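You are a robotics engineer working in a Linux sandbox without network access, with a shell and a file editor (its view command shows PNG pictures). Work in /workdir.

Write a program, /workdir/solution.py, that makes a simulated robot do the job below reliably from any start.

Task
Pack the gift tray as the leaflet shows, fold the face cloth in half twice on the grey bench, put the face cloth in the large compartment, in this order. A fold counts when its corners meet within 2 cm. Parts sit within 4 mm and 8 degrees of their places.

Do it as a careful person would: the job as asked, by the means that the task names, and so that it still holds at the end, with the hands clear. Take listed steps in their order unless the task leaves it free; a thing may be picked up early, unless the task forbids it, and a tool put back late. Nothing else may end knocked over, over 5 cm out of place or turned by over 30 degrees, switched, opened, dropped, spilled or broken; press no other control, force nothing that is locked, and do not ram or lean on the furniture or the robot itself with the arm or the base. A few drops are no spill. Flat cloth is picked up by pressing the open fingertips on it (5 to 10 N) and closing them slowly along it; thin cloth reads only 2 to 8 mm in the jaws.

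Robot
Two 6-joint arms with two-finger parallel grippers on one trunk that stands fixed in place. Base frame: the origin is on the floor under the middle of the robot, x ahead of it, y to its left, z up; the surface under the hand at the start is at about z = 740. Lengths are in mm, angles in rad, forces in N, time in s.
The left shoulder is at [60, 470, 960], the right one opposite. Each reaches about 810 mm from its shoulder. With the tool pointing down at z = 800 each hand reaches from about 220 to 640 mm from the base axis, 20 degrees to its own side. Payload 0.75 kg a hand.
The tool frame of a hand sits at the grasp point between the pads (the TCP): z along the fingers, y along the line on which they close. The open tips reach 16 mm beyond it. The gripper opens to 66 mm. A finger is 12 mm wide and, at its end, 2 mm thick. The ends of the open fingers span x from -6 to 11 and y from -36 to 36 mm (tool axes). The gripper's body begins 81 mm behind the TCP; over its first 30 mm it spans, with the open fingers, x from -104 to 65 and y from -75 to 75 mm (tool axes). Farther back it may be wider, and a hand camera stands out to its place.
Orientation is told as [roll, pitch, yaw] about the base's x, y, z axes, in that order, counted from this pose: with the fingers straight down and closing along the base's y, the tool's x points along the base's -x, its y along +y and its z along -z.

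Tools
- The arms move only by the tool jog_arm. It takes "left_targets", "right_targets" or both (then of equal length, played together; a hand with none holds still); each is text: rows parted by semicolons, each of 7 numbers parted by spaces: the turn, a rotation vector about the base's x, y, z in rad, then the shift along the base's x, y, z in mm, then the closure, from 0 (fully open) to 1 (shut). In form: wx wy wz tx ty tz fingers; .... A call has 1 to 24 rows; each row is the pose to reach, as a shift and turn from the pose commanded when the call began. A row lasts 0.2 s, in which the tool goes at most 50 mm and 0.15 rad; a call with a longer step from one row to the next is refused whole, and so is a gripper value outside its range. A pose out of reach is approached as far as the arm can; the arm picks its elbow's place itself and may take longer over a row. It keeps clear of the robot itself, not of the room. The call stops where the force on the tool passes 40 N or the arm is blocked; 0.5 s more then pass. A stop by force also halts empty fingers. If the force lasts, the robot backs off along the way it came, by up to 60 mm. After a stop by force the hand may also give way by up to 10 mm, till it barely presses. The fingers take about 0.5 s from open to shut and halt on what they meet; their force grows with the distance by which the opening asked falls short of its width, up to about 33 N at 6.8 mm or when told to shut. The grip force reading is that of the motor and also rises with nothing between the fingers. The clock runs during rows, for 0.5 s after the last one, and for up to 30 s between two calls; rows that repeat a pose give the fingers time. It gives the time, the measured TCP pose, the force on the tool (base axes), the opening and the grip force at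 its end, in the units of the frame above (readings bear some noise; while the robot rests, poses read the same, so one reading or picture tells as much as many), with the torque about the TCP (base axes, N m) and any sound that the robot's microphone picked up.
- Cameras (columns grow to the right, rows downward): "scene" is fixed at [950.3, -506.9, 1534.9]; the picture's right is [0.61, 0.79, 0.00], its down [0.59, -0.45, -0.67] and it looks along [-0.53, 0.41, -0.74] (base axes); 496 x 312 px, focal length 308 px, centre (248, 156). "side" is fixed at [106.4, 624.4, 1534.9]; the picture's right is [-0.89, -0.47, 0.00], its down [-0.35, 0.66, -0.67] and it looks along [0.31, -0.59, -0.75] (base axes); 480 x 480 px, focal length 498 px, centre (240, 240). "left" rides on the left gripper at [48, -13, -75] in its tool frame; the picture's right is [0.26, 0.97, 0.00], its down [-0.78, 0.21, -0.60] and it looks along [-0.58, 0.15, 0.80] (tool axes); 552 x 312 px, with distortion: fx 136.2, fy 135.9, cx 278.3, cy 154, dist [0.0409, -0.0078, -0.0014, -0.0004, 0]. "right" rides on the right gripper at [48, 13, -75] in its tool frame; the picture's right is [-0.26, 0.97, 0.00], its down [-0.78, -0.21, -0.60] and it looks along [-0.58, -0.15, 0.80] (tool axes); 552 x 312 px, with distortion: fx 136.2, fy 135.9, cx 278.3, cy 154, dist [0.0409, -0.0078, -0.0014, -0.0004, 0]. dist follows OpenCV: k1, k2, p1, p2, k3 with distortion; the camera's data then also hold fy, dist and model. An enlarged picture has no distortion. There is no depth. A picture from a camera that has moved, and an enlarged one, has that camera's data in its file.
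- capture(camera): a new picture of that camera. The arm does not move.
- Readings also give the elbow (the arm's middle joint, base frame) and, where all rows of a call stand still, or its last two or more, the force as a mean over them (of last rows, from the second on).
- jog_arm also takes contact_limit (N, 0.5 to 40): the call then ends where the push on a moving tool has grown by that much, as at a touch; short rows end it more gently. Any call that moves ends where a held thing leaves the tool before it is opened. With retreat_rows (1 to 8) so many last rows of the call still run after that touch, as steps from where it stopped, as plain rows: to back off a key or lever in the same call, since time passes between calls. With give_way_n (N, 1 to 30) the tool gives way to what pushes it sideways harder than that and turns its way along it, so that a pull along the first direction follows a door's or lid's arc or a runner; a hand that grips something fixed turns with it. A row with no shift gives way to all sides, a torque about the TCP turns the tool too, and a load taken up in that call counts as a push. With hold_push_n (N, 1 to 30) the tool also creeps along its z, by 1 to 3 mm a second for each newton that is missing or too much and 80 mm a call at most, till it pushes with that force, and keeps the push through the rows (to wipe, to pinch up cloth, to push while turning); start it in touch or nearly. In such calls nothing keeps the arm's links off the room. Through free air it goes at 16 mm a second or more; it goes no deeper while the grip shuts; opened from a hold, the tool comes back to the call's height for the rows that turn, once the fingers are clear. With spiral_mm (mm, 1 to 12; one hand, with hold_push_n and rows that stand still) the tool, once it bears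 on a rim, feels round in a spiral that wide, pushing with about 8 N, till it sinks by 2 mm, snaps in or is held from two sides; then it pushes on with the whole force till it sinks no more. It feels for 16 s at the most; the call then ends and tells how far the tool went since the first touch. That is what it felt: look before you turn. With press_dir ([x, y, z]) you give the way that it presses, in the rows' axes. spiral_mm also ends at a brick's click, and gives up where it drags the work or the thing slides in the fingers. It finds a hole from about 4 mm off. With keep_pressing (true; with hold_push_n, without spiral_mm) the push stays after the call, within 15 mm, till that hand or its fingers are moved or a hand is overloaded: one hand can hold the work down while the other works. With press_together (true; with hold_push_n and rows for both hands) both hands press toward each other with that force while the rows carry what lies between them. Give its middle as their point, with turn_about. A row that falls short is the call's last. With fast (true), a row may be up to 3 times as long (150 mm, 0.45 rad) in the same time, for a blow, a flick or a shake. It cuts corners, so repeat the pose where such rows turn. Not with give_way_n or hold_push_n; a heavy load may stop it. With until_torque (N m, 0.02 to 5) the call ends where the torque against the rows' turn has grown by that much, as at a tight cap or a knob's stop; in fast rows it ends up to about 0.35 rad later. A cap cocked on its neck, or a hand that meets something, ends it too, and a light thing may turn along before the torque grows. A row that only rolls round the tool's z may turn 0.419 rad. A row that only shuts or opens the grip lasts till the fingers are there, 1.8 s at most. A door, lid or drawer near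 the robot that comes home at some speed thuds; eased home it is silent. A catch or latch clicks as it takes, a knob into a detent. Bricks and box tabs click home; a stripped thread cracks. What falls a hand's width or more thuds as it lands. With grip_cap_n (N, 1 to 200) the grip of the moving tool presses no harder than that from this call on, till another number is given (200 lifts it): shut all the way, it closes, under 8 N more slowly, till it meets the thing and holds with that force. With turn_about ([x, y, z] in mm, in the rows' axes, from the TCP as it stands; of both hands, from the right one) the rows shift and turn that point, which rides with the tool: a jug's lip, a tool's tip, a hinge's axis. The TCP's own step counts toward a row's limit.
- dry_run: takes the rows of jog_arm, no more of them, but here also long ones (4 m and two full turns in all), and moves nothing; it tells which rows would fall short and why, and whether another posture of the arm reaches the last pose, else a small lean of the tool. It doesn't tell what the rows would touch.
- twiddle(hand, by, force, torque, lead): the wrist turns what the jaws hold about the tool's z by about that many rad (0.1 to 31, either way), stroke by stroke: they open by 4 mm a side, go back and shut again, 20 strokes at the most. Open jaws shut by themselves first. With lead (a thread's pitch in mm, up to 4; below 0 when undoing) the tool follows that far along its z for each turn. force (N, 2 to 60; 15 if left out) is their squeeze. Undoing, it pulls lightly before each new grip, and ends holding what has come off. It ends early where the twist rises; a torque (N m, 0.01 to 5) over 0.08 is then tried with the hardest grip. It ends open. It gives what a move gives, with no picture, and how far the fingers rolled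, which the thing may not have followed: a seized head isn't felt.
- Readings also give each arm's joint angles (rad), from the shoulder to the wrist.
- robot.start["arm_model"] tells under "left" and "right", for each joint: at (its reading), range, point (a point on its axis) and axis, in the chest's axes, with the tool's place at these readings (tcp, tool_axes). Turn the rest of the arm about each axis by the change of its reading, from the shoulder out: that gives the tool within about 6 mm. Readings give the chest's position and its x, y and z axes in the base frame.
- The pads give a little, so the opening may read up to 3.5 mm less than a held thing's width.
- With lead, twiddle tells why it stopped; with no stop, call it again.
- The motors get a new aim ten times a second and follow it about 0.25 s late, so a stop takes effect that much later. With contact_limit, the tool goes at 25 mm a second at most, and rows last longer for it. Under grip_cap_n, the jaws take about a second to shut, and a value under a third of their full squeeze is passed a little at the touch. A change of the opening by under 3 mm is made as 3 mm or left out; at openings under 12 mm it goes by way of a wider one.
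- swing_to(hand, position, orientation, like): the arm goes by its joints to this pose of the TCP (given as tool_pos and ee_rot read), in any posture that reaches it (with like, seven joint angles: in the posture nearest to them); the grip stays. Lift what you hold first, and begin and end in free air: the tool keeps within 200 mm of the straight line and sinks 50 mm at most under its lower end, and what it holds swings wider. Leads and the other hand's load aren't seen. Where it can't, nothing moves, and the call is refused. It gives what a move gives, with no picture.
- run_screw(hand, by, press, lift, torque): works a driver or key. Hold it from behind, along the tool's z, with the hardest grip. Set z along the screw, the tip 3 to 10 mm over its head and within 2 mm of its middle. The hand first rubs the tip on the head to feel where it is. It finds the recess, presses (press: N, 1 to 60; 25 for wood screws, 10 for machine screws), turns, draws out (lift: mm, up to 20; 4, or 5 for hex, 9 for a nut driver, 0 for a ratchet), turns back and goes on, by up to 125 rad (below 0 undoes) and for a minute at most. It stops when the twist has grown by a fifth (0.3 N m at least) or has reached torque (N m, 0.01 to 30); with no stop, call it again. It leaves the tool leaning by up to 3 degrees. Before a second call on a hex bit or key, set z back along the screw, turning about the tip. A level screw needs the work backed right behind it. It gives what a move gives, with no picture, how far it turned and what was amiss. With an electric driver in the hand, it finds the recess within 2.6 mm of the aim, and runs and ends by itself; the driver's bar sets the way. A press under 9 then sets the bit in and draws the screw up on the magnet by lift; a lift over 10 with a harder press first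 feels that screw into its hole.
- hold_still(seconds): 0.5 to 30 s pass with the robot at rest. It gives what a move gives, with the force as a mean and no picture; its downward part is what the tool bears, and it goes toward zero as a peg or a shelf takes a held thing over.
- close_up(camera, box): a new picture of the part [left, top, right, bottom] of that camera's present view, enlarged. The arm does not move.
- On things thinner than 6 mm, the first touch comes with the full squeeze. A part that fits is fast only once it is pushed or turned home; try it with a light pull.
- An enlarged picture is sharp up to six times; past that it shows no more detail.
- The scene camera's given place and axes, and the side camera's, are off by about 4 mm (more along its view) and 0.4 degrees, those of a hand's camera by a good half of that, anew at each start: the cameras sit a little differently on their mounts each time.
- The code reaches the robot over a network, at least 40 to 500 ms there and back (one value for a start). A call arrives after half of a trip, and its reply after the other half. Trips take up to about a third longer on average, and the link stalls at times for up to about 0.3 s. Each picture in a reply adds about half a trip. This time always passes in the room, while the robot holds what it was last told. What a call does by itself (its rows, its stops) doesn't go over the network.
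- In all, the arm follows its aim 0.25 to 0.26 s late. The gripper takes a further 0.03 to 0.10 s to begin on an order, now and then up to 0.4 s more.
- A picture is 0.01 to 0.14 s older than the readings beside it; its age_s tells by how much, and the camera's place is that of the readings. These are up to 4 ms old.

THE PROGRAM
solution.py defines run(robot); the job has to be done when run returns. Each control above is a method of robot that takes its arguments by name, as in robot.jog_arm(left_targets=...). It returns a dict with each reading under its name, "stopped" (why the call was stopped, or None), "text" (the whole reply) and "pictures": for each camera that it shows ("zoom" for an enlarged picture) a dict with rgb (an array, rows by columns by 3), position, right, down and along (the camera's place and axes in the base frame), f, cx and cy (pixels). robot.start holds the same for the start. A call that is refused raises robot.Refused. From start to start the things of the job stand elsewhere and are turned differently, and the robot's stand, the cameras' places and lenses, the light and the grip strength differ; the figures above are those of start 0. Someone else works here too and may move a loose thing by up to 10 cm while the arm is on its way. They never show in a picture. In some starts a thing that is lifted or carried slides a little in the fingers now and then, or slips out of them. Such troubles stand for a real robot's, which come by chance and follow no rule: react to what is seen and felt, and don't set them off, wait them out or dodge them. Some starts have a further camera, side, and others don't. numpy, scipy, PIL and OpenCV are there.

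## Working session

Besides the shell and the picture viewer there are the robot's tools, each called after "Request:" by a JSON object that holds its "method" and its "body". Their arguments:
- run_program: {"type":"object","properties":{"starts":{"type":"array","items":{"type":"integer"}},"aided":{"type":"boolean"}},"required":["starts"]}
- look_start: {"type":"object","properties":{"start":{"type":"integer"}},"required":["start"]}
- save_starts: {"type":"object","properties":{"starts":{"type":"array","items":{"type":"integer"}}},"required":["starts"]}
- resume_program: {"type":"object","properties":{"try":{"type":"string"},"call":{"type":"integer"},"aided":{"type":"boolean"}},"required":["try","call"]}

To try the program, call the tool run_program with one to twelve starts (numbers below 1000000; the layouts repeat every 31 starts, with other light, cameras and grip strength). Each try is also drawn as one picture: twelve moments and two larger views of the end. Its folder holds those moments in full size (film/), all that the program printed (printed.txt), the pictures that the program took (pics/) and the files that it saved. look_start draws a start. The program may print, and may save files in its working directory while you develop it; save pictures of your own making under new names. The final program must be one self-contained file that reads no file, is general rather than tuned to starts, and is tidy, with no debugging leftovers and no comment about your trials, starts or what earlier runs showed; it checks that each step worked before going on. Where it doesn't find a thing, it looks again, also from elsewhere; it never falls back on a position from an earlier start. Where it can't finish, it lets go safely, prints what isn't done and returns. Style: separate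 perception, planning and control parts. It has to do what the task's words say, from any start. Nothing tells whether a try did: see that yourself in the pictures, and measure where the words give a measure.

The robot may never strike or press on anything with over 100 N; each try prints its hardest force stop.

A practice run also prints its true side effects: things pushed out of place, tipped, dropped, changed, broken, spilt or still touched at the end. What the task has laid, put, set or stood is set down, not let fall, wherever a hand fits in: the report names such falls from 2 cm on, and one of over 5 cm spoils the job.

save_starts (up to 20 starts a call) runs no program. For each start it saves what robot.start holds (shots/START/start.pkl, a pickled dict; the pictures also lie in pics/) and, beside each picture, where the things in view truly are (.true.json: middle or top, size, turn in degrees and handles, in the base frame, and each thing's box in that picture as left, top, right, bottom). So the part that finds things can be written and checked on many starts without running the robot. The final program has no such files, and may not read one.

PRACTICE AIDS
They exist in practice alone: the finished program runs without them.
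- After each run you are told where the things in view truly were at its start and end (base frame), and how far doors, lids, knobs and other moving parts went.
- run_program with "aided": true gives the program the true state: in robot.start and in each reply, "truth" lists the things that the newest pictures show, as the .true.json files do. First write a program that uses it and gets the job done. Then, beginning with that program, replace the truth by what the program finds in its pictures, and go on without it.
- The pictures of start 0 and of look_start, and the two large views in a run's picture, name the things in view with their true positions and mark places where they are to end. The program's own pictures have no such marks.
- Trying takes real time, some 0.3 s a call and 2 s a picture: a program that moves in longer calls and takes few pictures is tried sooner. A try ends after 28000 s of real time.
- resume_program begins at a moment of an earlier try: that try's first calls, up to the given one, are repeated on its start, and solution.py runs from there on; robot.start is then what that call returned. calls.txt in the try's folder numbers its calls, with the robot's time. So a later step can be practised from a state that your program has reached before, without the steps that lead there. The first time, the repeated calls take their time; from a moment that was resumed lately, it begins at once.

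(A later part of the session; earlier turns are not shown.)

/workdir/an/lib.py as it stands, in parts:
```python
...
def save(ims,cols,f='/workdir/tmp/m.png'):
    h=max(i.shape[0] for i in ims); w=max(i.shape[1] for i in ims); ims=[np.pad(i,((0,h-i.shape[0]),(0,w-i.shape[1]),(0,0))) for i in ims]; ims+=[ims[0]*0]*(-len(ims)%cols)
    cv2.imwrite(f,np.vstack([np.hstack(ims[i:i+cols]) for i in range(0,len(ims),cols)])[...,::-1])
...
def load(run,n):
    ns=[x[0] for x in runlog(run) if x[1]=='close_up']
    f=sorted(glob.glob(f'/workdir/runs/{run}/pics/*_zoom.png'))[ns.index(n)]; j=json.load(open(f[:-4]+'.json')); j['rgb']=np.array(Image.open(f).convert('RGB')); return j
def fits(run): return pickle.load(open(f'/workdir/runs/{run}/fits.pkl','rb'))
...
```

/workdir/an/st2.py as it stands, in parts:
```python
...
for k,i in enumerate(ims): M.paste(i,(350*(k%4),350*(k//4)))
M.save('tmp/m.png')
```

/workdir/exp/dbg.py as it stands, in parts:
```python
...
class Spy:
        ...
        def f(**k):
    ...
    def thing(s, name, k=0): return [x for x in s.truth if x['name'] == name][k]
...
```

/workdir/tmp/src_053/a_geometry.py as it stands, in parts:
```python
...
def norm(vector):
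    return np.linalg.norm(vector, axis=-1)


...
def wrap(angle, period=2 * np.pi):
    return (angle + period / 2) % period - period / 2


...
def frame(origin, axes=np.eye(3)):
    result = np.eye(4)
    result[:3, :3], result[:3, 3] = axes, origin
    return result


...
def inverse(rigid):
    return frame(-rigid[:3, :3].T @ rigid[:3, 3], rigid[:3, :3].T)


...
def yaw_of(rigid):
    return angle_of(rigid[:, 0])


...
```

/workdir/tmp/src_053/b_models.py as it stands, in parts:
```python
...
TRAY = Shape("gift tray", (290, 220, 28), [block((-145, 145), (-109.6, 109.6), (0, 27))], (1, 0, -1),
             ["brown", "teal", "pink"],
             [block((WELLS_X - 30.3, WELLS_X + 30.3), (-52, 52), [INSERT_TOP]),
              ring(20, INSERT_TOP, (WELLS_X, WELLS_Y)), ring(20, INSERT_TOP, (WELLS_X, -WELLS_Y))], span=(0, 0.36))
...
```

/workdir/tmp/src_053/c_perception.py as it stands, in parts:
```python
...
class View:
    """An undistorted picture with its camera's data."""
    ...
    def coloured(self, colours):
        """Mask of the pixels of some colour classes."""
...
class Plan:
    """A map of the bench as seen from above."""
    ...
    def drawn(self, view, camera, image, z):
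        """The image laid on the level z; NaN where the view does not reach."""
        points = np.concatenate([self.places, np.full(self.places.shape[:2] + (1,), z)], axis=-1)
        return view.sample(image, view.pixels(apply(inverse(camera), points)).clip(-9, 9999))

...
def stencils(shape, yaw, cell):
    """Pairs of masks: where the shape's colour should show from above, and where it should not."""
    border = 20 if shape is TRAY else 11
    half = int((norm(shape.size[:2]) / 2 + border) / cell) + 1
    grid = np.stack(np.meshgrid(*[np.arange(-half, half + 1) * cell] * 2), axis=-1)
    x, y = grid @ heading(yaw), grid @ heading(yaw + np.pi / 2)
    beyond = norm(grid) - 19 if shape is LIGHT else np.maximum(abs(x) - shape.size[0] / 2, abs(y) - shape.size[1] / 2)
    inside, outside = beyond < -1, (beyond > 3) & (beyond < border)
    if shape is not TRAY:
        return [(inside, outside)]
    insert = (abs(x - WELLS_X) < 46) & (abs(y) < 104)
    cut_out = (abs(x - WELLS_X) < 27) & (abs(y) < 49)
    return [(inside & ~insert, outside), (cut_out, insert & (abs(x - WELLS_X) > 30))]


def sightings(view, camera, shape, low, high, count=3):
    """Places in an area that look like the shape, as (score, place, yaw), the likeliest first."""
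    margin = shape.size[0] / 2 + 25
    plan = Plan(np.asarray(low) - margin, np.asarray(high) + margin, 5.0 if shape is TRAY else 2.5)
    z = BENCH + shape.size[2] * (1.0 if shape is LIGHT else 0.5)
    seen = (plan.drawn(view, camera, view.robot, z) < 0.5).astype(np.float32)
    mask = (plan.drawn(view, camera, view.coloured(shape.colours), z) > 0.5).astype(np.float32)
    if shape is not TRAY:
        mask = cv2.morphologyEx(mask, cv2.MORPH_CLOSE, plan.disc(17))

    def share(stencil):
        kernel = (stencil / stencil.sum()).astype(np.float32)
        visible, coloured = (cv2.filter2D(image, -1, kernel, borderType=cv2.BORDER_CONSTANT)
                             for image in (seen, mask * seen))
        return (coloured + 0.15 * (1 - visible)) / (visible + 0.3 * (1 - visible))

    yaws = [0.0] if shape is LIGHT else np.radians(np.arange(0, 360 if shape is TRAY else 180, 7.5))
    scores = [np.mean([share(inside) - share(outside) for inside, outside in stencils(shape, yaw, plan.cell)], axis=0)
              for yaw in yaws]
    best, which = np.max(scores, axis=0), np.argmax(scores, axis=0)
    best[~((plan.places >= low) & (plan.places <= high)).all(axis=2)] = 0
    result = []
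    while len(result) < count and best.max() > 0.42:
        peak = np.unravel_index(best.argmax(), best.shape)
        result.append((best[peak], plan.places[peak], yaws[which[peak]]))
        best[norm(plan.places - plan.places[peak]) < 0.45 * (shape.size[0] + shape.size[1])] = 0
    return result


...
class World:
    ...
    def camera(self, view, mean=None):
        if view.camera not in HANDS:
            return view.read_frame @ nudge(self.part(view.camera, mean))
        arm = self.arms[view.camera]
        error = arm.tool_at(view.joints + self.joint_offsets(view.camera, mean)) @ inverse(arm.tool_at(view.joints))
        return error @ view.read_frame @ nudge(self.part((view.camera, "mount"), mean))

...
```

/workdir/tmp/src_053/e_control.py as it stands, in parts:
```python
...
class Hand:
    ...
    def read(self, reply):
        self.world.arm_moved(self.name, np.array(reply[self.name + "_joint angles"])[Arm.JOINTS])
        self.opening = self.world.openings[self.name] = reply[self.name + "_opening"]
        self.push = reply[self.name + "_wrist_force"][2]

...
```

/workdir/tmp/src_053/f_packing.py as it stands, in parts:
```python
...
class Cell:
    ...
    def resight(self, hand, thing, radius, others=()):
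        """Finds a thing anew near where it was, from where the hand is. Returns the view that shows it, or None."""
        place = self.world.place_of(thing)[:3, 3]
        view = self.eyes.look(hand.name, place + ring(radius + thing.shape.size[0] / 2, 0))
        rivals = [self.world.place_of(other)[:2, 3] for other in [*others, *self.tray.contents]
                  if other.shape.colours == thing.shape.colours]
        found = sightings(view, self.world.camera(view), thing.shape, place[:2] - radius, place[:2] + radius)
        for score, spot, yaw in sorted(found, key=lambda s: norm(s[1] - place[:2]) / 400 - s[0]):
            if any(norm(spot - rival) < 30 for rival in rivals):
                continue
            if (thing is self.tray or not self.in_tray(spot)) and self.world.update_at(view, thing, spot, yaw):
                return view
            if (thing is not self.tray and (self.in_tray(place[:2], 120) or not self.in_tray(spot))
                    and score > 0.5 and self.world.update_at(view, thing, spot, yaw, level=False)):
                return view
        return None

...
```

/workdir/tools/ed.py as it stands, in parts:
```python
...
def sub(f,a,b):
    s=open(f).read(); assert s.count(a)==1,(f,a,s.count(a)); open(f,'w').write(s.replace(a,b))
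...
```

```bash
cd /workdir && cat exp/spy2.py exp/ck.py tools/sh2.sh tools/c.sh; python3 an/tab.py '054*' '055*' '056*'; diff tmp/src_053/g_folding.py src/g_folding.py
```

```text
_look=Eyes.look
def _spy_look(self,camera,points=None,margin=12):
    v=_look(self,camera,points,margin); v.n=self.robot.n; v.truth=self.robot.truth; return v
Eyes.look=_spy_look
def _draw(w,view,ths,mean,bp,k=2):
    im=cv2.resize((255*(view.rgb/255).clip(0,1)**.7).astype(np.uint8),None,fx=k,fy=k,interpolation=cv2.INTER_CUBIC)
    for P,u,n,o,*_ in w.edges(view,ths,mean,.5,bp):
        for a,b in zip(u,o): cv2.circle(im,(int((a[0]*k+k/2-.5)*8),int((a[1]*k+k/2-.5)*8)),9,(0,255,0) if abs(b)<1 else (255,255,0) if abs(b)<1.5 else (255,0,0),-1,cv2.LINE_AA,3)
    return im
_fit=World.fit; _cnt=[0]; FITS=[]
def _spy_fit(self,view,things,reaches,guess=None,by_pattern=True):
    m,S,q=_fit(self,view,things,reaches,guess,by_pattern); c=m-self.belief.mean; _cnt[0]+=1
    txt=''
    for t in things:
        if t.shape is FINGERS or not view.truth: continue
        own=t.base@nudge(self.part(t,m)); P=self.arms[t.holder].tool_at(self.joints[t.holder]+self.joint_offsets(t.holder,m))@own if t.holder else own
        cen=apply(P,np.array([0,0,t.shape.size[2]/2])); tr=[np.array(x['centre']) for x in view.truth if x['name']==t.shape.name]
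        if tr: txt+=' err %s'%(cen-min(tr,key=lambda x:norm(x-cen))).round(1)
    print('   fit n%d %s %s q=%s surprise %.0f%s'%(view.n,view.camera,[t.shape.name[-5:] for t in things],np.round(q,2),c@np.linalg.solve(self.belief.spread,c),txt)); sys.stdout.flush()
    Image.fromarray(_draw(self,view,things,m,by_pattern)).save('f%03d_%03d.jpg'%(view.n,_cnt[0]),quality=88)
    FITS.append((view.n,view.camera,view.focal,view.centre,[(t.shape.name,T,t.holder) for t,T in zip(things,self.to_camera(view,things,m))],None,q))
    return Fit(m,S,q)
World.fit=_spy_fit

# ---- checkpoints
def ck_dump(cell,stage):
    b=cell.motion.robot; w=cell.world; r=cell.motion.call('hold_still',seconds=0.5)
    names=[k for k in w.belief.blocks if not isinstance(k,Thing)]; idx=np.concatenate([w.belief.blocks[k] for k in names+[cell.tray]])
    s={k:v for k,v in b.start.items() if k not in('text','truth')}; s['pictures']={k:{a:(c.shape if a=='rgb' else c) for a,c in p.items()} for k,p in s['pictures'].items()}
    d=dict(t=r['t'],j=list(r['right_joint angles']),stage=stage,start=s,names=names,mean=w.belief.mean[idx],spread=w.belief.spread[np.ix_(idx,idx)],tray=cell.tray.base,
        contents=[(t.shape.name,p) for t,p in cell.tray.contents.items()],hands={n:(h.lead,h.gap,h.pressing) for n,h in cell.motion.hands.items()},n=b.n)
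    pickle.dump(d,open('ck_%s.pkl'%stage,'wb')); print('CHECKPOINT',stage,'own call',b.n,'t',r['t']); sys.stdout.flush()
def ck_load(robot):
    import base64,zlib
    now=robot.start; all_=pickle.loads(zlib.decompress(base64.b64decode(CKS)))
    d=min(all_,key=lambda d:abs(d['t']-now.get('t',0))+100*norm(np.array(d['j'])-now['right_joint angles']) if 't' in now else 0)
    b=Spy(robot); s=d['start']
    for p in s['pictures'].values(): p['rgb']=np.zeros(p['rgb'],np.uint8)
    b.start=s; cell=Cell(b); w=cell.world
    for h in cell.motion.hands.values(): h.read(now); h.lead,h.gap,h.pressing=d['hands'][h.name]
    w.belief=Belief()
    for k in d['names']+[cell.tray]: w.belief.fade(k,0,np.zeros(6))
    w.belief.mean,w.belief.spread=d['mean'],d['spread']; cell.tray.base=d['tray']
    shapes={x.name:x for x in(DISH,RACK,SOAP,LIGHT)}
    for n,p in d['contents']: cell.tray.contents[Thing(shapes[n])]=p
    print('RESUMED',d['run'],d['stage'],d['t'],now.get('t'))
    return b,cell,d['stage']
def _cor(s,tag=''):
    b=s.motion.robot; l=b.last; c=[x for x in b.truth or [] if x['name']=='face cloth']; txt=''
    if c:
        C=np.array(c[0]['own_corners']); txt='%s %s %s'%(C.astype(int).tolist(),c[0]['lies_open'],c[0]['top_z'])
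        d=norm(C[:,None,:2]-C[:,:2])
        if d.max()<90: o=np.argsort(C[:,2]); txt='%s rel %s %s %s SPREAD %.0f'%(C[o[0]].astype(int).tolist(),(C[o[1:]]-C[o[0]]).astype(int).tolist(),c[0]['lies_open'],c[0]['top_z'],d.max())
    print('%-8s n%d t%.0f'%(tag,b.n,b.t),txt,*['| %s %s o%.1f Fz%.0f'%(h.name[0],h.pose.round(1)[:3],h.opening,l[h.name+'_wrist_force'][2]) for h in s.hands[::-1] if h.pose[2]<1000 or h.opening<30]); sys.stdout.flush()
Folder.log=_cor
def shot(cell,name,P,r=170):
    b=cell.motion.robot; b.zoom('side' if 'side' in b.start['pictures'] else 'scene',P,r,name)
_outline=Folder.outline
def _spy_outline(s,hand,centre,radius,layers=1):
    keep=[]; look=s.eyes.look
    s.eyes.look=lambda *a,**k:(keep.append(look(*a,**k)),keep[-1])[1]
    try: o=_outline(s,hand,centre,radius,layers)
    finally: del s.eyes.look
    v=keep[0]; cam=s.world.camera(v); n=s.motion.robot.n
    pickle.dump((v.rgb.round().clip(0,255).astype(np.uint8),cam,v.focal,v.centre,v.truth),open('v%03d_%s.pkl'%(n,hand.name),'wb'))
    plan=Plan(centre-radius,centre+radius,radius/150); z=BENCH+LAYER*(layers+.5)/2
    im=np.nan_to_num(plan.drawn(v,cam,v.rgb,z)); im=np.ascontiguousarray((255*(im/255).clip(0,1)**.7).astype(np.uint8)[:300,:300])
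    for p,cl in zip(o.points,o.clear): im[tuple(((p-plan.low)/plan.cell).round().astype(int)[::-1].clip(0,299))]=(255,255,0) if cl else (255,0,0)
    for c in [x for x in v.truth or [] if x['name']=='face cloth']:
        for k,p in enumerate(c['own_corners']): cv2.circle(im,tuple(int(a) for a in (p[:2]-plan.low)/plan.cell),3,(255,0,0) if k>1 else (0,255,0),1)
    raw=cv2.resize((255*(v.rgb/255).clip(0,1)**.7).astype(np.uint8),(531,300))
    Image.fromarray(np.hstack([im.transpose(1,0,2)[::-1,::-1],raw])).save('o%03d_%s.jpg'%(n,hand.name),quality=90)
    return o
Folder.outline=_spy_outline
def staged(f):
    def run(robot):
        sys.stdout=open('out.txt','w')
        if robot.start.get('t',0)>1 or 'arm_model' not in robot.start: b,cell,stage=ck_load(robot)
        else: b=Spy(robot); cell=Cell(b); stage=None
        try: f(cell,stage)
        except Exception:
            import traceback; traceback.print_exc(file=sys.stdout)
        pickle.dump(FITS,open('fits.pkl','wb')); b.done()
    return run
#!/bin/sh
# sh2.sh run [grep -v pattern]
cd /workdir; cat runs/$1/out.txt | sed 's/np.float64//g; s/array//g; s/\([0-9]\.[0-9]\)[0-9]*/\1/g; s/  */ /g' | cut -c1-${W:-200}
#!/bin/sh
# c.sh run : compact cloth log
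cd /workdir; date; tools/sh2.sh $1 | tail -n +${2:-14} | grep -v "^ pose\|^CHECKP\|^hover\|^under\|^ fit" | sed 's/| [lr] \[ *\(29[0-9]\|30[0-9]\)[^|]*//g'
054_start32  f1 L  -1, -1 R   0,  7 | pin dy  -9 -12 -16 off   3 o 6.4  4.4 |  -1, -1  -8,  1  -9,-15 S17 |  -2,  1  -8,  2  -9,-16 S18
054_start34  f1 L  -4, -3 R  -2,  7 | pin dy  -8 -10 -10 off   7 o 8.3  7.8 |  -4, -3  -4, 12   1,  0 S15 |  -3, -2  -7,  9   4, -5 S18
054_start35  f1 L  -4, -1 R  -1,  8 | pin dy  -6 -10  -4 off  14 o 6.8  6.5 |  -3,  0   1, -1  -2,-11 S11 |  -3,  1  -2, -1   2,-15 S17
054_start36  f1 L  -5, -3 R   5, 20 | pin dy   0  -4  -5 off  19 o 5.8  4.0 |  -4, -2   0, -7  -5,-14 S15 |  -4,  1   1,-10   4,-22 S24
054_start38  f1 L  -5, -4 R  -4,  8 | pin dy  -6 -10  -4 off  14 o10.2 10.2 |  -4, -3  -2, -4   4,-16 S16 |  -4, -1  -3, -3   8,-18 S21
054_start42  f1 L  -5, -1 R  -1,  7 | pin dy -10 -14 -12 off   9 o 7.6  7.0 |  -4,  0  -5,  5  -1, -6 S12 |  -4,  1  -6,  3   1,-12 S17
054_start47  f1 L  -4,  0 R  -4, 13 | pin dy  -2  -6 -13 off   6 o 4.6  4.2 |  -4,  0  -9, -2 -11,-18 S21 |  -3,  0  -5,-11  -4,-25 S25
054_start49  f1 L  -4,-11 R  -9,  6 | pin dy -13 -17 -22 off   1 o 8.0  6.4 |  -3,-10 -15, -8 -12,-25 S28 |  -2, -7 -12,-15  -3,-33 S33
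054_start50  f1 L  -6,  0 R   0,  5 | pin dy  -4  -9  -9 off   5 o 9.0  8.7 |  -5,  1  -2,  5  -3, -7 S12 |  -5,  2  -3,  2   1,-13 S16
054_start51  f1 L  -3, -5 R -10,  7 | pin dy  -9 -14 -17 off   4 o 7.4  4.3 |  -2, -3  -8, -1  -2,-20 S20 |  -2, -1  -7, -1   8,-24 S27
054_start61  f1 L -11,-15 R  -5,  8 | pin dy  -9 -11  -5 off  14 o 9.7  9.3 |  -9,-14 -11,  3   1, -9 S17 | -10,-11 -13,  3   3,-12 S22
055_start47  f1 L  -4,  0 R  -4, 13 | pin dy  -8  -5  -5 off  13 o 6.8  4.2 |  -3, -1 -13, 11  -9, -5 S17 |  -3, -1 -13,  8  -7, -9 S18
056_start51  f1 L  -3, -5 R -10,  7 | pin dy -11  -9  -1 off  15 o 6.9  6.2 |  -2, -3 -16, 17  -7,  5 S24 |  -4, -1 -21, 10  -9, -1 S23
6a7,8
>     ACROSS, FLAP = 108.0, 4.0
>     DRAWN_ALONG = np.array([[26.0, 12.0], [8.0, 12.0]])
40c42
<         return np.array([self.cell.front + 134, max(-50.0, self.cell.beside + 185)])
---
>         return np.array([self.cell.front + 140, max(-50.0, self.cell.beside + 185)])
169c171
<         return self.pinch_at(hand, pose(0), 36.0, 1) is not None
---
>         return self.pinch_at(hand, pose(0), 36.0, 1) is not None and hand.opening < LAYER + 1
221a224,231
>     def within_reach(self, pair):
>         """Whether each hand can take its end of a hem nearly upright, clear of the other hand and of the tray."""
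>         line = pair[1].place - pair[0].place
>         poses = [edge_pose(hand.arm, corner, OWN_SIDE[hand.name], self.INSIDE, self.HEM, BENCH, 0.12)
>                  for hand, corner in zip(self.hands, pair)]
>         return (abs(wrap(angle_of(line) - np.pi / 2)) < 0.7 and line[1] > 130 and poses[0][1] > self.cell.beside + 55
>                 and all(norm(pose[4:]) < 0.24 and pose[0] > self.cell.front + 30 for pose in poses))
> 
234,236c244
<             line, middle = pair[1].place - pair[0].place, (pair[0].place + pair[1].place) / 2
<             turned = wrap(np.pi / 2 - angle_of(line))
<             if norm(middle - goal) < 60 and abs(turned) < 0.45:
---
>             if self.within_reach(pair):
237a246
>             line, middle = pair[1].place - pair[0].place, (pair[0].place + pair[1].place) / 2
239c248
<             turned = np.clip(turned, -1.3, 1.3)
---
>             turned = np.clip(wrap(np.pi / 2 - angle_of(line)), -1.3, 1.3)
265c274
<         Returns the lower corners, or None if the hem was lost.
---
>         Returns the lower corners, or None if the hem was lost or they do not show.
268c277,278
<         ends = [corner.place for corner in wanted]
---
>         ends = np.array([corner.place for corner in wanted])
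>         aim = ends + self.DRAWN_ALONG
272,274c282,285
<             span, ahead = self.SPAN + 8 + 5 * attempt, 20 * attempt
<             if not (self.spread(ends, span, (0, 220, 0.2), (-30, 325, 0.2), (-65 - ahead, 305, 0.2)) and self.spread(
<                     ends, span, (-15 - ahead, 250, 0.2), (83, 190, 0.2), (150, 120, 0.2), (110, 120, 0.2), (60, 85, 0.25))):
---
>             span, ahead = self.SPAN + 8 + 4 * attempt, 15 * attempt
>             if not (self.spread(aim, span, (0, 220, 0.2), (-20, 325, 0.2), (-55 - ahead, 305, 0.2))
>                     and self.spread(aim, span, (-15 - ahead, 250, 0.2), (83, 190, 0.2), (150, 120, 0.2))
>                     and self.spread(ends, span, (110, 120, 0.2), (72, 85, 0.25))):
279c290
<         return [seen or corner for seen, corner in zip(lower, wanted)]
---
>         return lower if all(lower) and abs(norm(lower[1].place - lower[0].place) - CLOTH) < 25 else None
291c302,303
<         if not self.spread(ends(), self.SPAN, (self.HEM + 12, 45, 0.1), step=12):
---
>         if not (self.spread(ends(), self.SPAN + 4, (150, 100, 0.2), (100, 100, 0.2), (70, 80, 0.2), step=20)
>                 and self.spread(ends(), self.SPAN, (self.HEM + 12, 45, 0.1), step=12)):
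303c315
<         first, last = fold_ends(outline)
---
>         first, last = fold_ends(outline, self.ACROSS)
311c323
<             first = self.outline(hand, first, 80, 2).edge_at(first, -way, 70, reach)
---
>             first = self.outline(hand, first, 80, 2).edge_at(first, -way, 50, reach)
319c331
<             flap = (touched - first) @ way + 8.5 + 1.5 * hand.opening
---
>             flap = (touched - first) @ way + self.FLAP + 1.5 * hand.opening
328c340
<         last = self.outline(hand, last, 80, 2).edge_at(last, way, 70, 30)
---
>         last = self.outline(hand, last, 80, 2).edge_at(last, way, 50, 30)
338c350
<         self.centre = last - CLOTH / 4 * way
---
>         self.centre = last - CLOTH / 4 * way + (self.ACROSS - CLOTH / 4) * heading(angle_of(way) + np.pi / 2)
```

```bash
cd /workdir && ls runs | awk -F_ '{print $1}' | uniq -c | tr '\n' ' '; echo; python3 an/tab.py '02*' '03*' '04*' '05[0-3]*' | cut -c1-150
```

```text
      1 003       1 004       3 005       3 006       1 007       1 008       2 009       2 010       1 011       1 012       1 013       1 014       1 015       1 016       1 017       4 018       1 019       1 020       1 021       1 022       1 023       1 024       1 025       1 026       1 027       1 028       4 029       1 030       1 031       1 032       1 033       1 034       1 035       1 036       1 037       1 038       1 039       1 040       1 041       1 042       1 043       1 044       1 045       1 046       1 047       1 048       2 049       2 050       4 051      12 052      12 053      12 054       1 055       1 056 
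029_start23  f1 L   3,-16 R   9,-25 | pin dy   7  -2   6 off -17 o 7.4  4.8 |   4,-12   3, -8   7,  7 S19 |   2,-17   7, -8  25, -6 S26
/029_start6  f1 L   9,-18 R  -7,-13 | pin dy  12  11  12 off -12 o 8.7  6.0 |   7,-10  -1,-18   6, -6 S18 |   9, -5   1,-10 -13, 16 S30
041_start14  f1 L  -2,  1 R   6,  2 | pin dy -15 -17 -16 off   3 o29.9 29.9 |  -1,  1  -1, 33  -4, 25 S33 |  -3,  8  -3, 37  -2, 24 S37
042_start14  f1 L  -3,  1 R   9,  4 | pin dy   0  -4  -5 off   3 o 5.1  4.2 |  -1,  2   1,  9  -9, -6 S18 |  -2,  2  -1,  3  -3,-14 S17
043_start14  f1 L  -2,  1 R   6,  3 | pin dy -16 -16 -17 off   2 o29.8 29.8
044_start14  f1 L  -3,  1 R   5,  2 | pin dy -17 -16 -16 off   2 o29.8 29.8 |  -3,  0 -10,  4 -12,-13 S18 |  -2,  0 -10,  2  -4,-20 S23
045_start14  f1 L  -4,  1 R   8,  4 | pin dy -12 -14 -14 off   4 o 6.8  4.4 |  -3,  2   5, 15   6, -7 S22 |  -1,  0   5,  9  11,-13 S23
046_start14  f1 L  -7, 10 R  15, 14 | pin dy -10  -8  -9 off  13 o 7.1  6.8 |  -6, 10  14,  6   0,  4 S20 |  -7, 10  12,  8   3, -1 S19
047_start14  f1 L  -2, -2 R   5,  7 | pin dy  -6  -6  -9 off   4 o10.4 10.4 |  -1,  0   4, 18   2,  5 S19 |  -1,  2   1, 16   3,  1 S16
048_start14  f1 L  -5,  2 R   8, 10 | pin dy  -8 -10 -13 off   7 o10.9 10.9 |  -3,  3   6,  7   2, -2 S10 |  -3,  2   5,  6   5, -8 S14
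052_start10  f1 L  -5,  1 R   9,  7 | pin dy  -8 -11 -12 off   6 o 6.9  6.9 |  -5,  1  -2,  4 -10, -7 S14 |  -5,  2  -3,  3  -5,-13 S16
052_start12  f1 L  -3,  5 R   2, 10 | pin dy  -6  -8  -9 off   9 o 7.6  6.8 |  -2,  5   7,  9  -6,  3 S14 |  -2,  8   7,  9  -1, -3 S14
052_start13  f1 L  -7,  5 R   9,  9 | pin dy -10 -13 -13 off   9 o 6.5  6.5 |  -7,  5   2, 10  -4,  4 S10 |  -7,  4   2,  7   0, -6 S13
052_start16  f1 L  -3,  7 R   1, 15 | pin dy  -5  -6  -7 off  14 o 7.3  6.6 |  -3,  7  -8, 14   3,-13 S29 |  -3,  6  -6,  8   6,-16 S27
052_start17  f1 L  -7, -9 R  -5, 17 | pin dy  -6  -9 -16 off  10 o 7.7  7.0 |  -5, -8 -11, -1  -7,-13 S15 |  -6, -2 -13, -1  -3,-15 S17
052_start19  f1 L  -2,  7 R  -5, 11 | pin dy  -6  -8  -6 off  13 o 8.4  7.0 |  -2,  6  -7,  9   2,-17 S28 |  -2,  5  -7,  5   4,-20 S27
052_start20  f1 L   8, -4 R  13,  8 | pin dy -10 -12 -16 off   4 o 6.8  4.6 |  11, -3  14,  6 -10, -6 S27 |   7, -6   8,  5  -9,-12 S24
052_start25  f1 L  -1, -4 R   5, 14 | pin dy -10 -12 -17 off   9 o 7.6  7.3 |  -1, -2   3, 19  -1, 11 S21 |   0,  1   1, 16   1,  3 S16
052_start30  f1 L  -4,  8 R  -2, 17 | pin dy  -8  -8 -12 off  13 o 8.0  7.0 |  -3,  7  -7, 15 -24, -1 S24 |  -3,  3  -5,  8 -21,-11 S25
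```

```bash
cd /workdir && for r in runs/054_*; do echo $r; awk '/^STATE1/{f=1} f' $r/out.txt | grep "' tray'\]" | grep -v "light\|soap" | cut -c1-100; done; ls runs/054_start34/pics | tail -5; cat an/tray4.py | head -40
```

```text
runs/054_start32
   fit n371 right [' tray'] q=[0.91] surprise 0 err [ 1.6 -2.6  0. ]
   fit n387 right [' tray'] q=[0.93] surprise 0 err [ 1.6 -2.6  0. ]
   fit n393 right [' tray'] q=[0.9] surprise 2 err [ 1.6 -2.6  0. ]
runs/054_start34
   fit n409 right [' tray'] q=[0.43] surprise 31 err [ 0.2 -5.2  0.2]
   fit n409 right [' tray'] q=[0.18] surprise 0 err [67.4 -0.3  0. ]
   fit n425 right [' tray'] q=[0.38] surprise 42 err [ 0.2 -5.2  0.2]
   fit n425 right [' tray'] q=[0.2] surprise 0 err [65.2 -0.3  0. ]
   fit n431 right [' tray'] q=[0.51] surprise 21 err [ 0.1 -5.2  0.2]
   fit n431 right [' tray'] q=[0.72] surprise 44 err [ 92.3 -11.   -0. ]
   fit n434 right [' tray'] q=[0.23] surprise 103 err [85.  -2.3 -0.1]
   fit n434 right [' tray'] q=[0.33] surprise 6 err [59.   4.6 -0. ]
   fit n466 right [' tray'] q=[0.12] surprise 17 err [ 95.1 -10.9  -0. ]
   fit n466 right [' tray'] q=[0.17] surprise 5 err [54.6 -6.9 -0. ]
runs/054_start35
   fit n396 right [' tray'] q=[0.95] surprise 0 err [-0.1 -3.1 -0. ]
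   fit n412 right [' tray'] q=[0.91] surprise 0 err [-0.1 -3.1 -0. ]
   fit n418 right [' tray'] q=[0.94] surprise 1 err [-0.1 -3.1 -0. ]
runs/054_start36
   fit n361 right [' tray'] q=[0.97] surprise 0 err [1.6 2.8 0.3]
   fit n377 right [' tray'] q=[0.54] surprise 36 err [1.6 2.8 0.3]
   fit n377 right [' tray'] q=[0.17] surprise 0 err [67.8  7.8  0. ]
   fit n383 right [' tray'] q=[0.91] surprise 0 err [1.6 2.8 0.3]
runs/054_start38
   fit n555 right [' tray'] q=[0.41] surprise 27 err [ 2.  -6.7  0.2]
   fit n555 right [' tray'] q=[0.18] surprise 0 err [68.5 -1.8  0. ]
   fit n571 right [' tray'] q=[0.99] surprise 0 err [ 1.9 -6.8  0.1]
   fit n577 right [' tray'] q=[0.9] surprise 1 err [ 1.9 -6.8  0.2]
runs/054_start40
runs/054_start42
   fit n447 right [' tray'] q=[0.47] surprise 21 err [0.  1.2 0.2]
   fit n447 right [' tray'] q=[0.32] surprise 3 err [65.6 36.9 -0. ]
   fit n464 right [' tray'] q=[0.49] surprise 19 err [0.  1.2 0.2]
   fit n464 right [' tray'] q=[0.4] surprise 54 err [99.9  1.5 -0. ]
   fit n470 right [' tray'] q=[0.91] surprise 0 err [-0.1  1.2  0.2]
runs/054_start47
   fit n354 right [' tray'] q=[0.91] surprise 0 err [ 3.8 -1.9  0.3]
   fit n370 right [' tray'] q=[0.88] surprise 0 err [ 3.8 -1.9  0.3]
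   fit n376 right [' tray'] q=[0.92] surprise 1 err [ 3.8 -1.9  0.3]
runs/054_start49
   fit n417 right [' tray'] q=[0.91] surprise 0 err [ 0.4 -4.2  0.1]
   fit n434 right [' tray'] q=[0.9] surprise 0 err [ 0.4 -4.1  0.1]
   fit n440 right [' tray'] q=[0.9] surprise 1 err [ 0.4 -4.2  0.1]
runs/054_start50
   fit n355 right [' tray'] q=[0.98] surprise 0 err [-1.3 -2.6  0.2]
   fit n371 right [' tray'] q=[0.93] surprise 0 err [-1.3 -2.6  0.2]
   fit n377 right [' tray'] q=[0.93] surprise 1 err [-1.3 -2.6  0.2]
runs/054_start51
   fit n381 right [' tray'] q=[0.97] surprise 0 err [-4.9 -2.9 -0. ]
   fit n397 right [' tray'] q=[0.52] surprise 32 err [-4.8 -2.9 -0. ]
   fit n397 right [' tray'] q=[0.09] surprise 0 err [-11.2   1.8  -0. ]
   fit n403 right [' tray'] q=[0.91] surprise 1 err [-4.9 -3.  -0. ]
runs/054_start61
   fit n386 right [' tray'] q=[0.43] surprise 35 err [ 4.1 -3.9  0.2]
   fit n386 right [' tray'] q=[0.21] surprise 0 err [71.1  1.1  0. ]
   fit n402 right [' tray'] q=[0.41] surprise 33 err [ 4.1 -3.9  0.2]
   fit n402 right [' tray'] q=[0.48] surprise 46 err [102.8  25.2  -0. ]
   fit n408 right [' tray'] q=[0.11] surprise 32 err [ 4.  -3.9  0.2]
   fit n408 right [' tray'] q=[0.24] surprise 0 err [71.1 -1.6  0. ]
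698_zoom.png
701_zoom.json
701_zoom.png
703_zoom.json
703_zoom.png
import sys,glob,pickle,json,numpy as np
from PIL import Image
exec(''.join(open(f).read() for f in sorted(glob.glob('src/[abc]_*.py'))))
from scipy.optimize import least_squares
from scipy.sparse import lil_matrix
TRAY.contrast=np.array(eval(sys.argv[1])); TRAY.span=eval(sys.argv[2])
names='xn xf yo h xin xdiv yin zi cx cy r wx wy'.split()
p0=np.array([-145,145,109.6,27,-141.6,-45.4,106.7,11.5,30.3,52,20,-93.4,79.2])
def pieces(p):
    xn,xf,yo,h,xin,xdiv,yin,zi,cx,cy,r,wx,wy=p
    return dict(out=block((xn,xf),(-yo,yo),(0,h)),floor=block((xin,xdiv),(-yin,yin),[zi]),brim=block((xin,xdiv),(-yin,yin),[h]),
      cut=block((wx-cx,wx+cx),(-cy,cy),[zi]),w1=ring(r,zi,(wx,wy)),w2=ring(r,zi,(wx,-wy)))
def samples(piece,T,sp):
    pts=apply(T,piece); flat=pts[:,:2]/np.maximum(pts[:,2:],1); o=cv2.convexHull((flat*1000).astype(np.float32),returnPoints=False)[:,0]; o2=np.roll(o,-1)
    L=np.maximum(norm(piece[o]-piece[o2]),1e-6); e=np.cumsum(L); a=np.arange(sp/2,e[-1],sp); s=np.searchsorted(e,a); w=(e[s]-a)/L[s]
    W=np.zeros((len(a),len(piece))); W[np.arange(len(a)),o[s]]=w; W[np.arange(len(a)),o2[s]]+=1-w
    t=unit(flat[o2]-flat[o])[s]; return W,t[:,::-1]*[1,-1]
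V=[]; X=[]; rng=np.random.default_rng(0)
for run in sorted(glob.glob('runs/053_*')):
    if run.endswith('t9'): continue
    F={x[0]:x for x in pickle.load(open(run+'/fits.pkl','rb')) if x[4][-1][0]=='gift tray' and x[6][-1]>.6}
    log={n:r for n,_,_,r in pickle.load(open(run+'/log.pkl','rb'))}
    fs=sorted(int(f.split('/')[-1].split('_')[0]) for f in glob.glob(run+'/pics/*_zoom.png')); num={n:fs[k] for k,n in enumerate(n for n,nm,_,_ in pickle.load(open(run+'/log.pkl','rb')) if nm=='close_up') if k<len(fs)}
    ns=[n for n in F if n in num and not any(t[2] for t in F[n][4])]
    L=open(run+'/out.txt').read().split('\n'); prs=[]; last=[]
    for l in L:
        if l.startswith('   fit n'): last.append(int(l.split()[1][1:]))
        if l.startswith('seated'):
            u=sorted(set(last))[-2:]
            if all(n in ns and len(F[n][4])==2 for n in u) and sum(p[0]==l[7:14] for p in prs)<2: prs.append((l[7:14],u))
    for n in [n for p in prs for n in p[1]]:
        pic=json.load(open('%s/pics/%03d_zoom.json'%(run,num[n]))); pic['rgb']=np.array(Image.open('%s/pics/%03d_zoom.png'%(run,num[n])).convert('RGB'))
        assert abs(pic['f']-F[n][2])<.1
        v=View('right',pic,None,66); T=F[n][4][-1][1]; tr=log[n]['truth']; scr=[]
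        for x in tr:
            sh={s.name:s for s in(DISH,RACK,SOAP,LIGHT)}.get(x['name'])
            if sh and x['centre'][1]<-150:
                c=[y for y in tr if y['name']=='gift tray'][0]['centre']
                y=0 if sh is not LIGHT else 79.5*np.sign(x['centre'][1]-c[1])
                scr.append(flat_outline(sh.body,T@level_frame(-93.2,y,x['centre'][2]-740-sh.size[2]/2,np.pi/2))[1])
```

```bash
cd /workdir && cat > an/tray5.py <<'EOF'
import sys,glob,pickle,json,numpy as np,re
from PIL import Image
exec(''.join(open(f).read() for f in sorted(glob.glob('src/[abc]_*.py'))))
np.set_printoptions(precision=2,suppress=True)
ims=[]
for run in sorted(glob.glob('runs/'+sys.argv[1])):
    log=pickle.load(open(run+'/log.pkl','rb')); L={n:r for n,_,_,r in log}
    fs=sorted(int(f.split('/')[-1].split('_')[0]) for f in glob.glob(run+'/pics/*_zoom.png')); num={n:fs[k] for k,n in enumerate(n for n,nm,_,_ in log if nm=='close_up') if k<len(fs)}
    F={}
    for x in pickle.load(open(run+'/fits.pkl','rb')):
        if len(x[4])==1 and x[4][0][0]=='gift tray': F.setdefault(x[0],[]).append(x)
    out=[]
    for n in F:
        if n not in num: continue
        pic=json.load(open('%s/pics/%03d_zoom.json'%(run,num[n]))); pic['rgb']=np.array(Image.open('%s/pics/%03d_zoom.png'%(run,num[n])).convert('RGB'))
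        v=View('right',pic,None,66); tr=[y for y in L[n]['truth'] if y['name']=='gift tray']
        if not tr: continue
        c=np.array(tr[0]['centre'][:2]); best=max(F[n],key=lambda x:x[6][0])
        cam=frame([*c,740])@inverse(best[4][0][1]) if best[6][0]>.8 else v.read_frame
        s=sightings(v,cam,TRAY,c-110,c+110)
        if s: out.append('%d:%.2f(%d,%d,%d)'%(n,s[0][0],*(s[0][1]-c),np.degrees(wrap(s[0][2]))))
        else: out.append('%d:none'%n)
        if (not s or norm(s[0][1]-c)>30) and len(ims)<6:
            plan=Plan(c-220,c+220,1.5); im=np.nan_to_num(plan.drawn(v,cam,v.rgb,754)); m=np.nan_to_num(plan.drawn(v,cam,v.coloured(TRAY.colours),754))
            ims.append(np.vstack([im,np.repeat(m[...,None],3,2)*255]).astype(np.uint8))
    print(run[-7:],' '.join(out))
if ims: Image.fromarray(np.hstack(ims)).save('tmp/m.png')
EOF
python3 an/tray5.py '054*'
```

```text
start32 9:0.80(0,-5,0) 11:0.70(0,5,0) 269:0.59(0,5,0) 371:0.66(0,-5,0) 387:0.46(65,5,90) 393:0.49(0,0,-90)
start34 9:0.82(0,-5,0) 11:0.66(0,0,0) 304:0.54(30,15,-75) 409:0.60(65,15,90) 425:0.52(65,10,90) 431:0.50(65,15,90) 434:0.54(40,10,90) 466:0.57(40,5,90)
start35 9:0.84(0,-5,0) 11:0.68(0,5,0) 275:0.58(0,5,0) 396:0.63(65,5,90) 412:0.46(-5,-5,-97) 418:0.49(-5,0,-90)
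start36 9:0.78(0,-5,0) 11:0.69(0,5,0) 259:0.54(40,10,-180) 361:0.61(65,5,90) 377:0.52(55,-10,90) 383:0.49(-5,5,-90)
start38 9:0.79(0,-5,0) 11:0.68(0,0,0) 322:0.54(65,10,90) 555:0.61(65,0,90) 571:0.46(65,0,90) 577:0.46(-5,0,-90)
start40 9:0.83(0,-5,0) 11:0.69(0,5,0)
start42 9:0.78(0,-5,0) 11:0.68(0,5,0) 345:0.55(65,10,90) 447:0.61(65,0,97) 464:0.46(65,-5,97) 470:0.47(-5,0,-90)
start47 9:0.78(0,-5,0) 11:0.70(0,0,0) 251:0.57(0,5,0) 354:0.67(0,-5,0) 370:0.48(65,5,90) 376:0.46(-10,5,-90)
start49 9:0.81(0,-5,0) 11:0.67(0,0,0) 313:0.58(0,5,0) 417:0.68(0,-5,0) 434:0.49(65,5,90) 440:0.47(65,10,90)
start50 9:0.80(0,-5,0) 11:0.68(0,5,0) 249:0.56(50,10,-82) 355:0.60(65,5,90) 371:0.47(65,5,90) 377:0.47(-5,0,-90)
start51 9:0.82(0,-5,0) 11:0.69(0,5,0) 280:0.57(65,10,90) 381:0.65(5,-5,0) 397:0.45(0,0,97) 403:0.44(-10,5,-90)
start61 9:0.82(0,-5,0) 11:0.68(0,5,0) 271:0.56(0,5,0) 386:0.66(-5,10,0) 402:0.51(60,20,90) 408:0.48(60,20,90)
```

View /workdir/tmp/m.png

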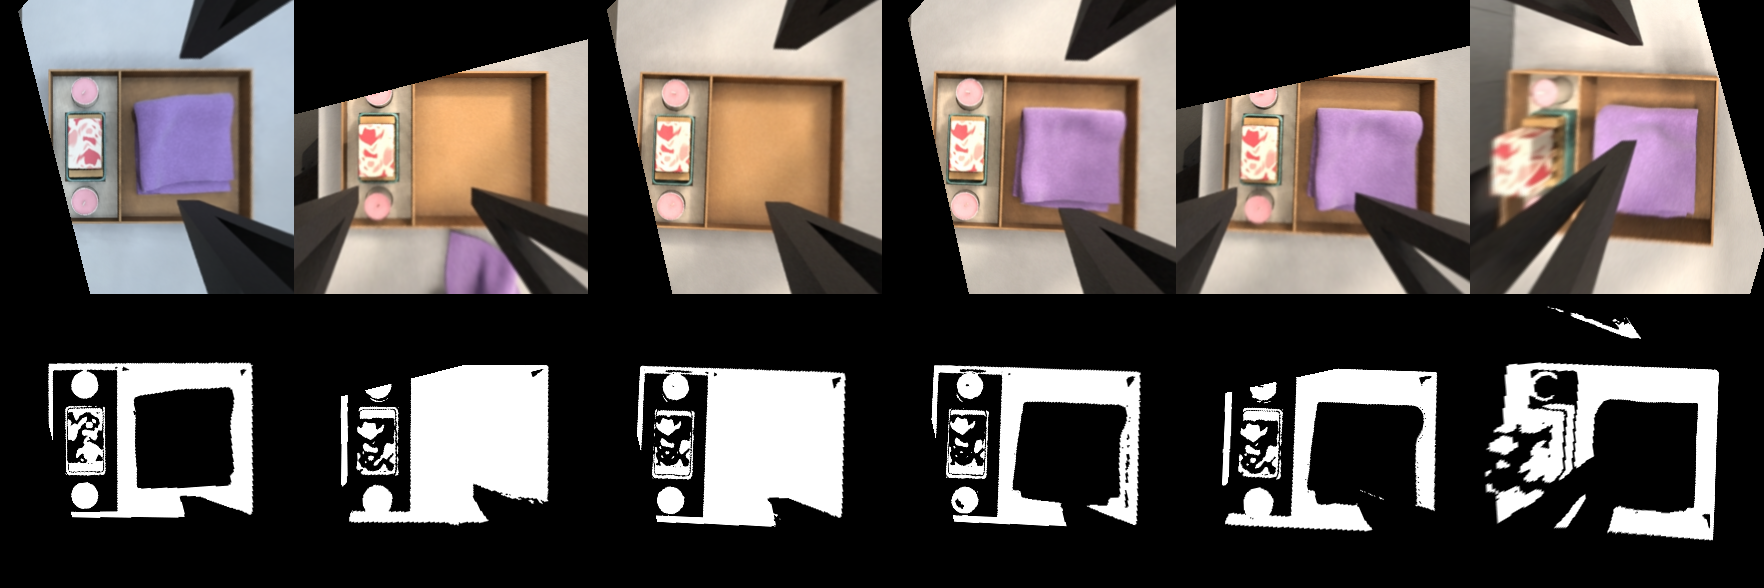

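```bash
cd /workdir && cp -r src tmp/src_056 && cat tools/ed.py && cat > tmp/e.py <<'EOF'
from ed import *
sub(P,'''def sightings(view, camera, shape, low, high, count=3):
    """Places in an area that look like the shape, as (score, place, yaw), the likeliest first."""''',
'''def sightings(view, camera, shape, low, high, near_yaw=None):
    """Up to three places in an area that look like the shape, as (score, place, yaw), the likeliest first."""''')
sub(P,'''    seen = (plan.drawn(view, camera, view.robot, z) < 0.5).astype(np.float32)
''','''    hidden = view.robot | view.coloured(["purple"]) if shape is TRAY else view.robot
    seen = (plan.drawn(view, camera, hidden, z) < 0.5).astype(np.float32)
''')
sub(P,'''    scores = [np.mean([share(inside)''','''    if near_yaw is not None:
        yaws = [yaw for yaw in yaws if abs(wrap(yaw - near_yaw)) < 0.7]
    scores = [np.mean([share(inside)''')
sub(P,'while len(result) < count and best.max() > 0.42:','while len(result) < 3 and best.max() > 0.42:')
sub(F,'''        found = sightings(view, self.world.camera(view), thing.shape, place[:2] - radius, place[:2] + radius)
''','''        found = sightings(view, self.world.camera(view), thing.shape, place[:2] - radius, place[:2] + radius,
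                          yaw_of(thing.base) if thing is self.tray else None)
''')
EOF
PYTHONPATH=tools python3 tmp/e.py; sed -i 's/s=sightings(v,cam,TRAY,c-110,c+110)/s=sightings(v,cam,TRAY,c-110,c+110,0.0)/' an/tray5.py; python3 an/tray5.py '054*'
```

```text
A,B,P,P2,D,D2,E,F,G,Z=['/workdir/src/%s.py'%n for n in 'a_geometry b_models c_perception c_perception2 d_planning d_planning2 e_control f_packing g_folding z_main'.split()]
def sub(f,a,b):
    s=open(f).read(); assert s.count(a)==1,(f,a,s.count(a)); open(f,'w').write(s.replace(a,b))
def between(f,a,b,new):
    s=open(f).read(); i=s.index(a); j=s.index(b,i) if b else len(s); open(f,'w').write(s[:i]+new+s[j:])
start32 9:0.80(0,-5,0) 11:0.70(0,5,0) 269:0.59(0,5,0) 371:0.66(0,-5,0) 387:0.53(0,-5,0) 393:0.50(0,5,0)
start34 9:0.82(0,-5,0) 11:0.66(0,0,0) 304:0.46(0,5,0) 409:0.48(0,5,0) 425:0.43(80,-60,0) 431:none 434:0.50(-60,-45,15) 466:0.46(-50,-45,15)
start35 9:0.84(0,-5,0) 11:0.68(0,5,0) 275:0.58(0,5,0) 396:0.62(5,-5,0) 412:0.56(5,-5,0) 418:0.49(0,5,0)
start36 9:0.78(0,-5,0) 11:0.69(0,5,0) 259:0.53(0,5,0) 361:0.58(0,-5,0) 377:0.44(-5,-15,0) 383:0.44(0,5,0)
start38 9:0.79(0,-5,0) 11:0.68(0,0,0) 322:0.50(-5,5,0) 555:0.53(-5,-10,0) 571:0.52(0,-5,0) 577:none
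start40 9:0.83(0,-5,0) 11:0.69(0,5,0)
start42 9:0.78(0,-5,0) 11:0.68(0,5,0) 345:0.50(0,5,0) 447:0.51(0,-10,0) 464:0.45(0,-10,0) 470:none
start47 9:0.78(0,-5,0) 11:0.70(0,0,0) 251:0.57(0,5,0) 354:0.67(0,-5,0) 370:0.55(0,-5,0) 376:0.48(0,5,0)
start49 9:0.81(0,-5,0) 11:0.67(0,0,0) 313:0.58(0,5,0) 417:0.68(0,-5,0) 434:0.59(0,-5,0) 440:0.48(0,5,0)
start50 9:0.80(0,-5,0) 11:0.68(0,5,0) 249:0.55(0,5,0) 355:0.59(0,-5,0) 371:0.51(0,-5,0) 377:0.46(0,5,0)
start51 9:0.82(0,-5,0) 11:0.69(0,5,0) 280:0.55(0,5,0) 381:0.65(5,-5,0) 397:0.53(5,-5,0) 403:0.45(0,5,0)
start61 9:0.82(0,-5,0) 11:0.68(0,5,0) 271:0.56(0,5,0) 386:0.66(-5,10,0) 402:0.55(0,10,0) 408:0.52(0,15,0)
```

```bash
cd /workdir && cat > tmp/e.py <<'EOF'
from ed import *
sub(P,'''    if near_yaw is not None:
        yaws = [yaw for yaw in yaws if abs(wrap(yaw - near_yaw)) < 0.7]
    scores = [np.mean([share(inside) - share(outside) for inside, outside in stencils(shape, yaw, plan.cell)], axis=0)
              for yaw in yaws]
''','''    if near_yaw is not None:
        yaws = [yaw for yaw in yaws if abs(wrap(yaw - near_yaw)) < 0.7]
    scores = [np.mean([share(inside) - share(outside) for inside, outside
                       in stencils(shape, yaw, plan.cell)[:2 if near_yaw is None else 1]], axis=0) for yaw in yaws]
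''')
sub(P,'''    """Pairs of masks: where the shape's colour should show from above, and where it should not."""''',
'''    """Pairs of masks: where the shape's colour should show from above, and where it should not.

    The tray's second pair tells which way round it stands, as long as it is empty.
    """''')
EOF
PYTHONPATH=tools python3 tmp/e.py; python3 an/tray5.py '054*'
```

```text
start32 9:0.79(20,-5,0) 11:0.77(25,5,-7) 269:0.77(25,5,-7) 371:0.85(20,-5,0) 387:0.67(20,-5,0) 393:0.59(25,5,-7)
start34 9:0.81(20,-5,0) 11:0.71(25,5,-7) 304:0.74(25,5,-7) 409:0.76(25,5,0) 425:0.58(25,5,0) 431:0.52(25,15,0) 434:0.46(5,-5,0) 466:0.44(5,-5,0)
start35 9:0.83(20,-5,0) 11:0.77(25,5,-7) 275:0.75(20,5,-7) 396:0.78(20,-5,0) 412:0.64(20,-5,0) 418:0.58(20,5,-7)
start36 9:0.78(20,-5,0) 11:0.74(25,10,-7) 259:0.75(25,5,-7) 361:0.83(20,-5,0) 377:0.62(10,-15,0) 383:0.59(25,5,-7)
start38 9:0.78(20,-5,0) 11:0.77(25,5,-7) 322:0.76(25,5,-7) 555:0.77(20,-10,0) 571:0.67(20,-5,0) 577:0.58(25,5,-7)
start40 9:0.84(20,-5,0) 11:0.78(25,10,-7)
start42 9:0.77(20,-5,0) 11:0.76(30,5,-7) 345:0.75(25,5,-7) 447:0.79(25,-10,0) 464:0.61(25,-5,0) 470:0.56(25,5,-7)
start47 9:0.74(20,-5,0) 11:0.76(25,5,-7) 251:0.75(20,5,-7) 354:0.82(20,-5,0) 370:0.65(20,-5,0) 376:0.58(20,5,-7)
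start49 9:0.77(20,-5,0) 11:0.77(25,5,-7) 313:0.75(20,5,-7) 417:0.84(20,-5,0) 434:0.66(20,-5,0) 440:0.57(20,5,-7)
start50 9:0.78(20,-5,0) 11:0.76(20,10,0) 249:0.74(20,5,-7) 355:0.82(20,-5,0) 371:0.66(20,-5,0) 377:0.58(20,5,-7)
start51 9:0.83(20,-5,0) 11:0.77(25,5,-7) 280:0.77(20,5,-7) 381:0.81(20,-5,0) 397:0.64(30,-5,0) 403:0.57(20,5,-7)
start61 9:0.83(20,-5,0) 11:0.74(25,5,-7) 271:0.76(25,5,-7) 386:0.82(0,10,0) 402:0.68(0,10,0) 408:0.58(10,20,-7)
```

```bash
cd /workdir && cat > tmp/e.py <<'EOF'
from ed import *
sub(P,'''    scores = [np.mean([share(inside) - share(outside) for inside, outside
                       in stencils(shape, yaw, plan.cell)[:2 if near_yaw is None else 1]], axis=0) for yaw in yaws]
''','''    scores = [np.average([share(inside) - share(outside) for inside, outside in stencils(shape, yaw, plan.cell)],
                         axis=0, weights=None if near_yaw is None else (0.72, 0.28)) for yaw in yaws]
''')
sub(P,'''    The tray's second pair tells which way round it stands, as long as it is empty.''','''    The tray's second pair tells which way round it stands, and is less plain once it is packed.''')
EOF
PYTHONPATH=tools python3 tmp/e.py; python3 an/tray5.py '054*'
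```

```text
start32 9:0.72(0,-5,0) 11:0.60(5,10,-7) 269:0.58(0,5,0) 371:0.67(0,-5,0) 387:0.55(5,-5,0) 393:0.45(0,5,0)
start34 9:0.75(0,-5,0) 11:0.55(5,10,-7) 304:0.48(5,10,-7) 409:0.51(5,5,0) 425:none 431:none 434:0.46(-55,-40,15) 466:0.42(-50,-45,15)
start35 9:0.78(0,-5,0) 11:0.59(5,10,-7) 275:0.58(0,5,0) 396:0.65(5,-5,0) 412:0.56(5,-5,0) 418:0.45(0,5,0)
start36 9:0.71(0,-5,0) 11:0.59(0,10,0) 259:0.52(5,10,-7) 361:0.63(0,-5,0) 377:none 383:none
start38 9:0.72(0,-5,0) 11:0.59(5,10,-7) 322:0.50(-5,10,0) 555:0.53(0,-10,0) 571:0.54(5,-5,0) 577:none
start40 9:0.76(0,-5,0) 11:0.59(5,10,-7)
start42 9:0.71(0,-5,0) 11:0.59(5,10,-7) 345:0.53(0,5,0) 447:0.56(5,-10,0) 464:0.45(5,-10,0) 470:none
start47 9:0.70(0,-5,0) 11:0.61(5,10,-7) 251:0.55(0,5,0) 354:0.68(0,-5,0) 370:0.54(5,-5,0) 376:0.43(0,5,0)
start49 9:0.73(0,-5,0) 11:0.58(5,10,-7) 313:0.56(0,5,0) 417:0.69(0,-5,0) 434:0.56(0,-5,0) 440:0.43(0,5,0)
start50 9:0.73(0,-5,0) 11:0.58(0,10,0) 249:0.54(0,5,0) 355:0.63(0,-5,0) 371:0.53(5,-5,0) 377:none
start51 9:0.76(0,-5,0) 11:0.59(0,5,0) 280:0.56(0,5,0) 381:0.68(5,-5,0) 397:0.52(10,-5,0) 403:none
start61 9:0.76(0,-5,0) 11:0.58(5,10,-7) 271:0.55(0,10,-7) 386:0.70(0,10,0) 402:0.60(0,10,0) 408:0.54(0,15,0)
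```

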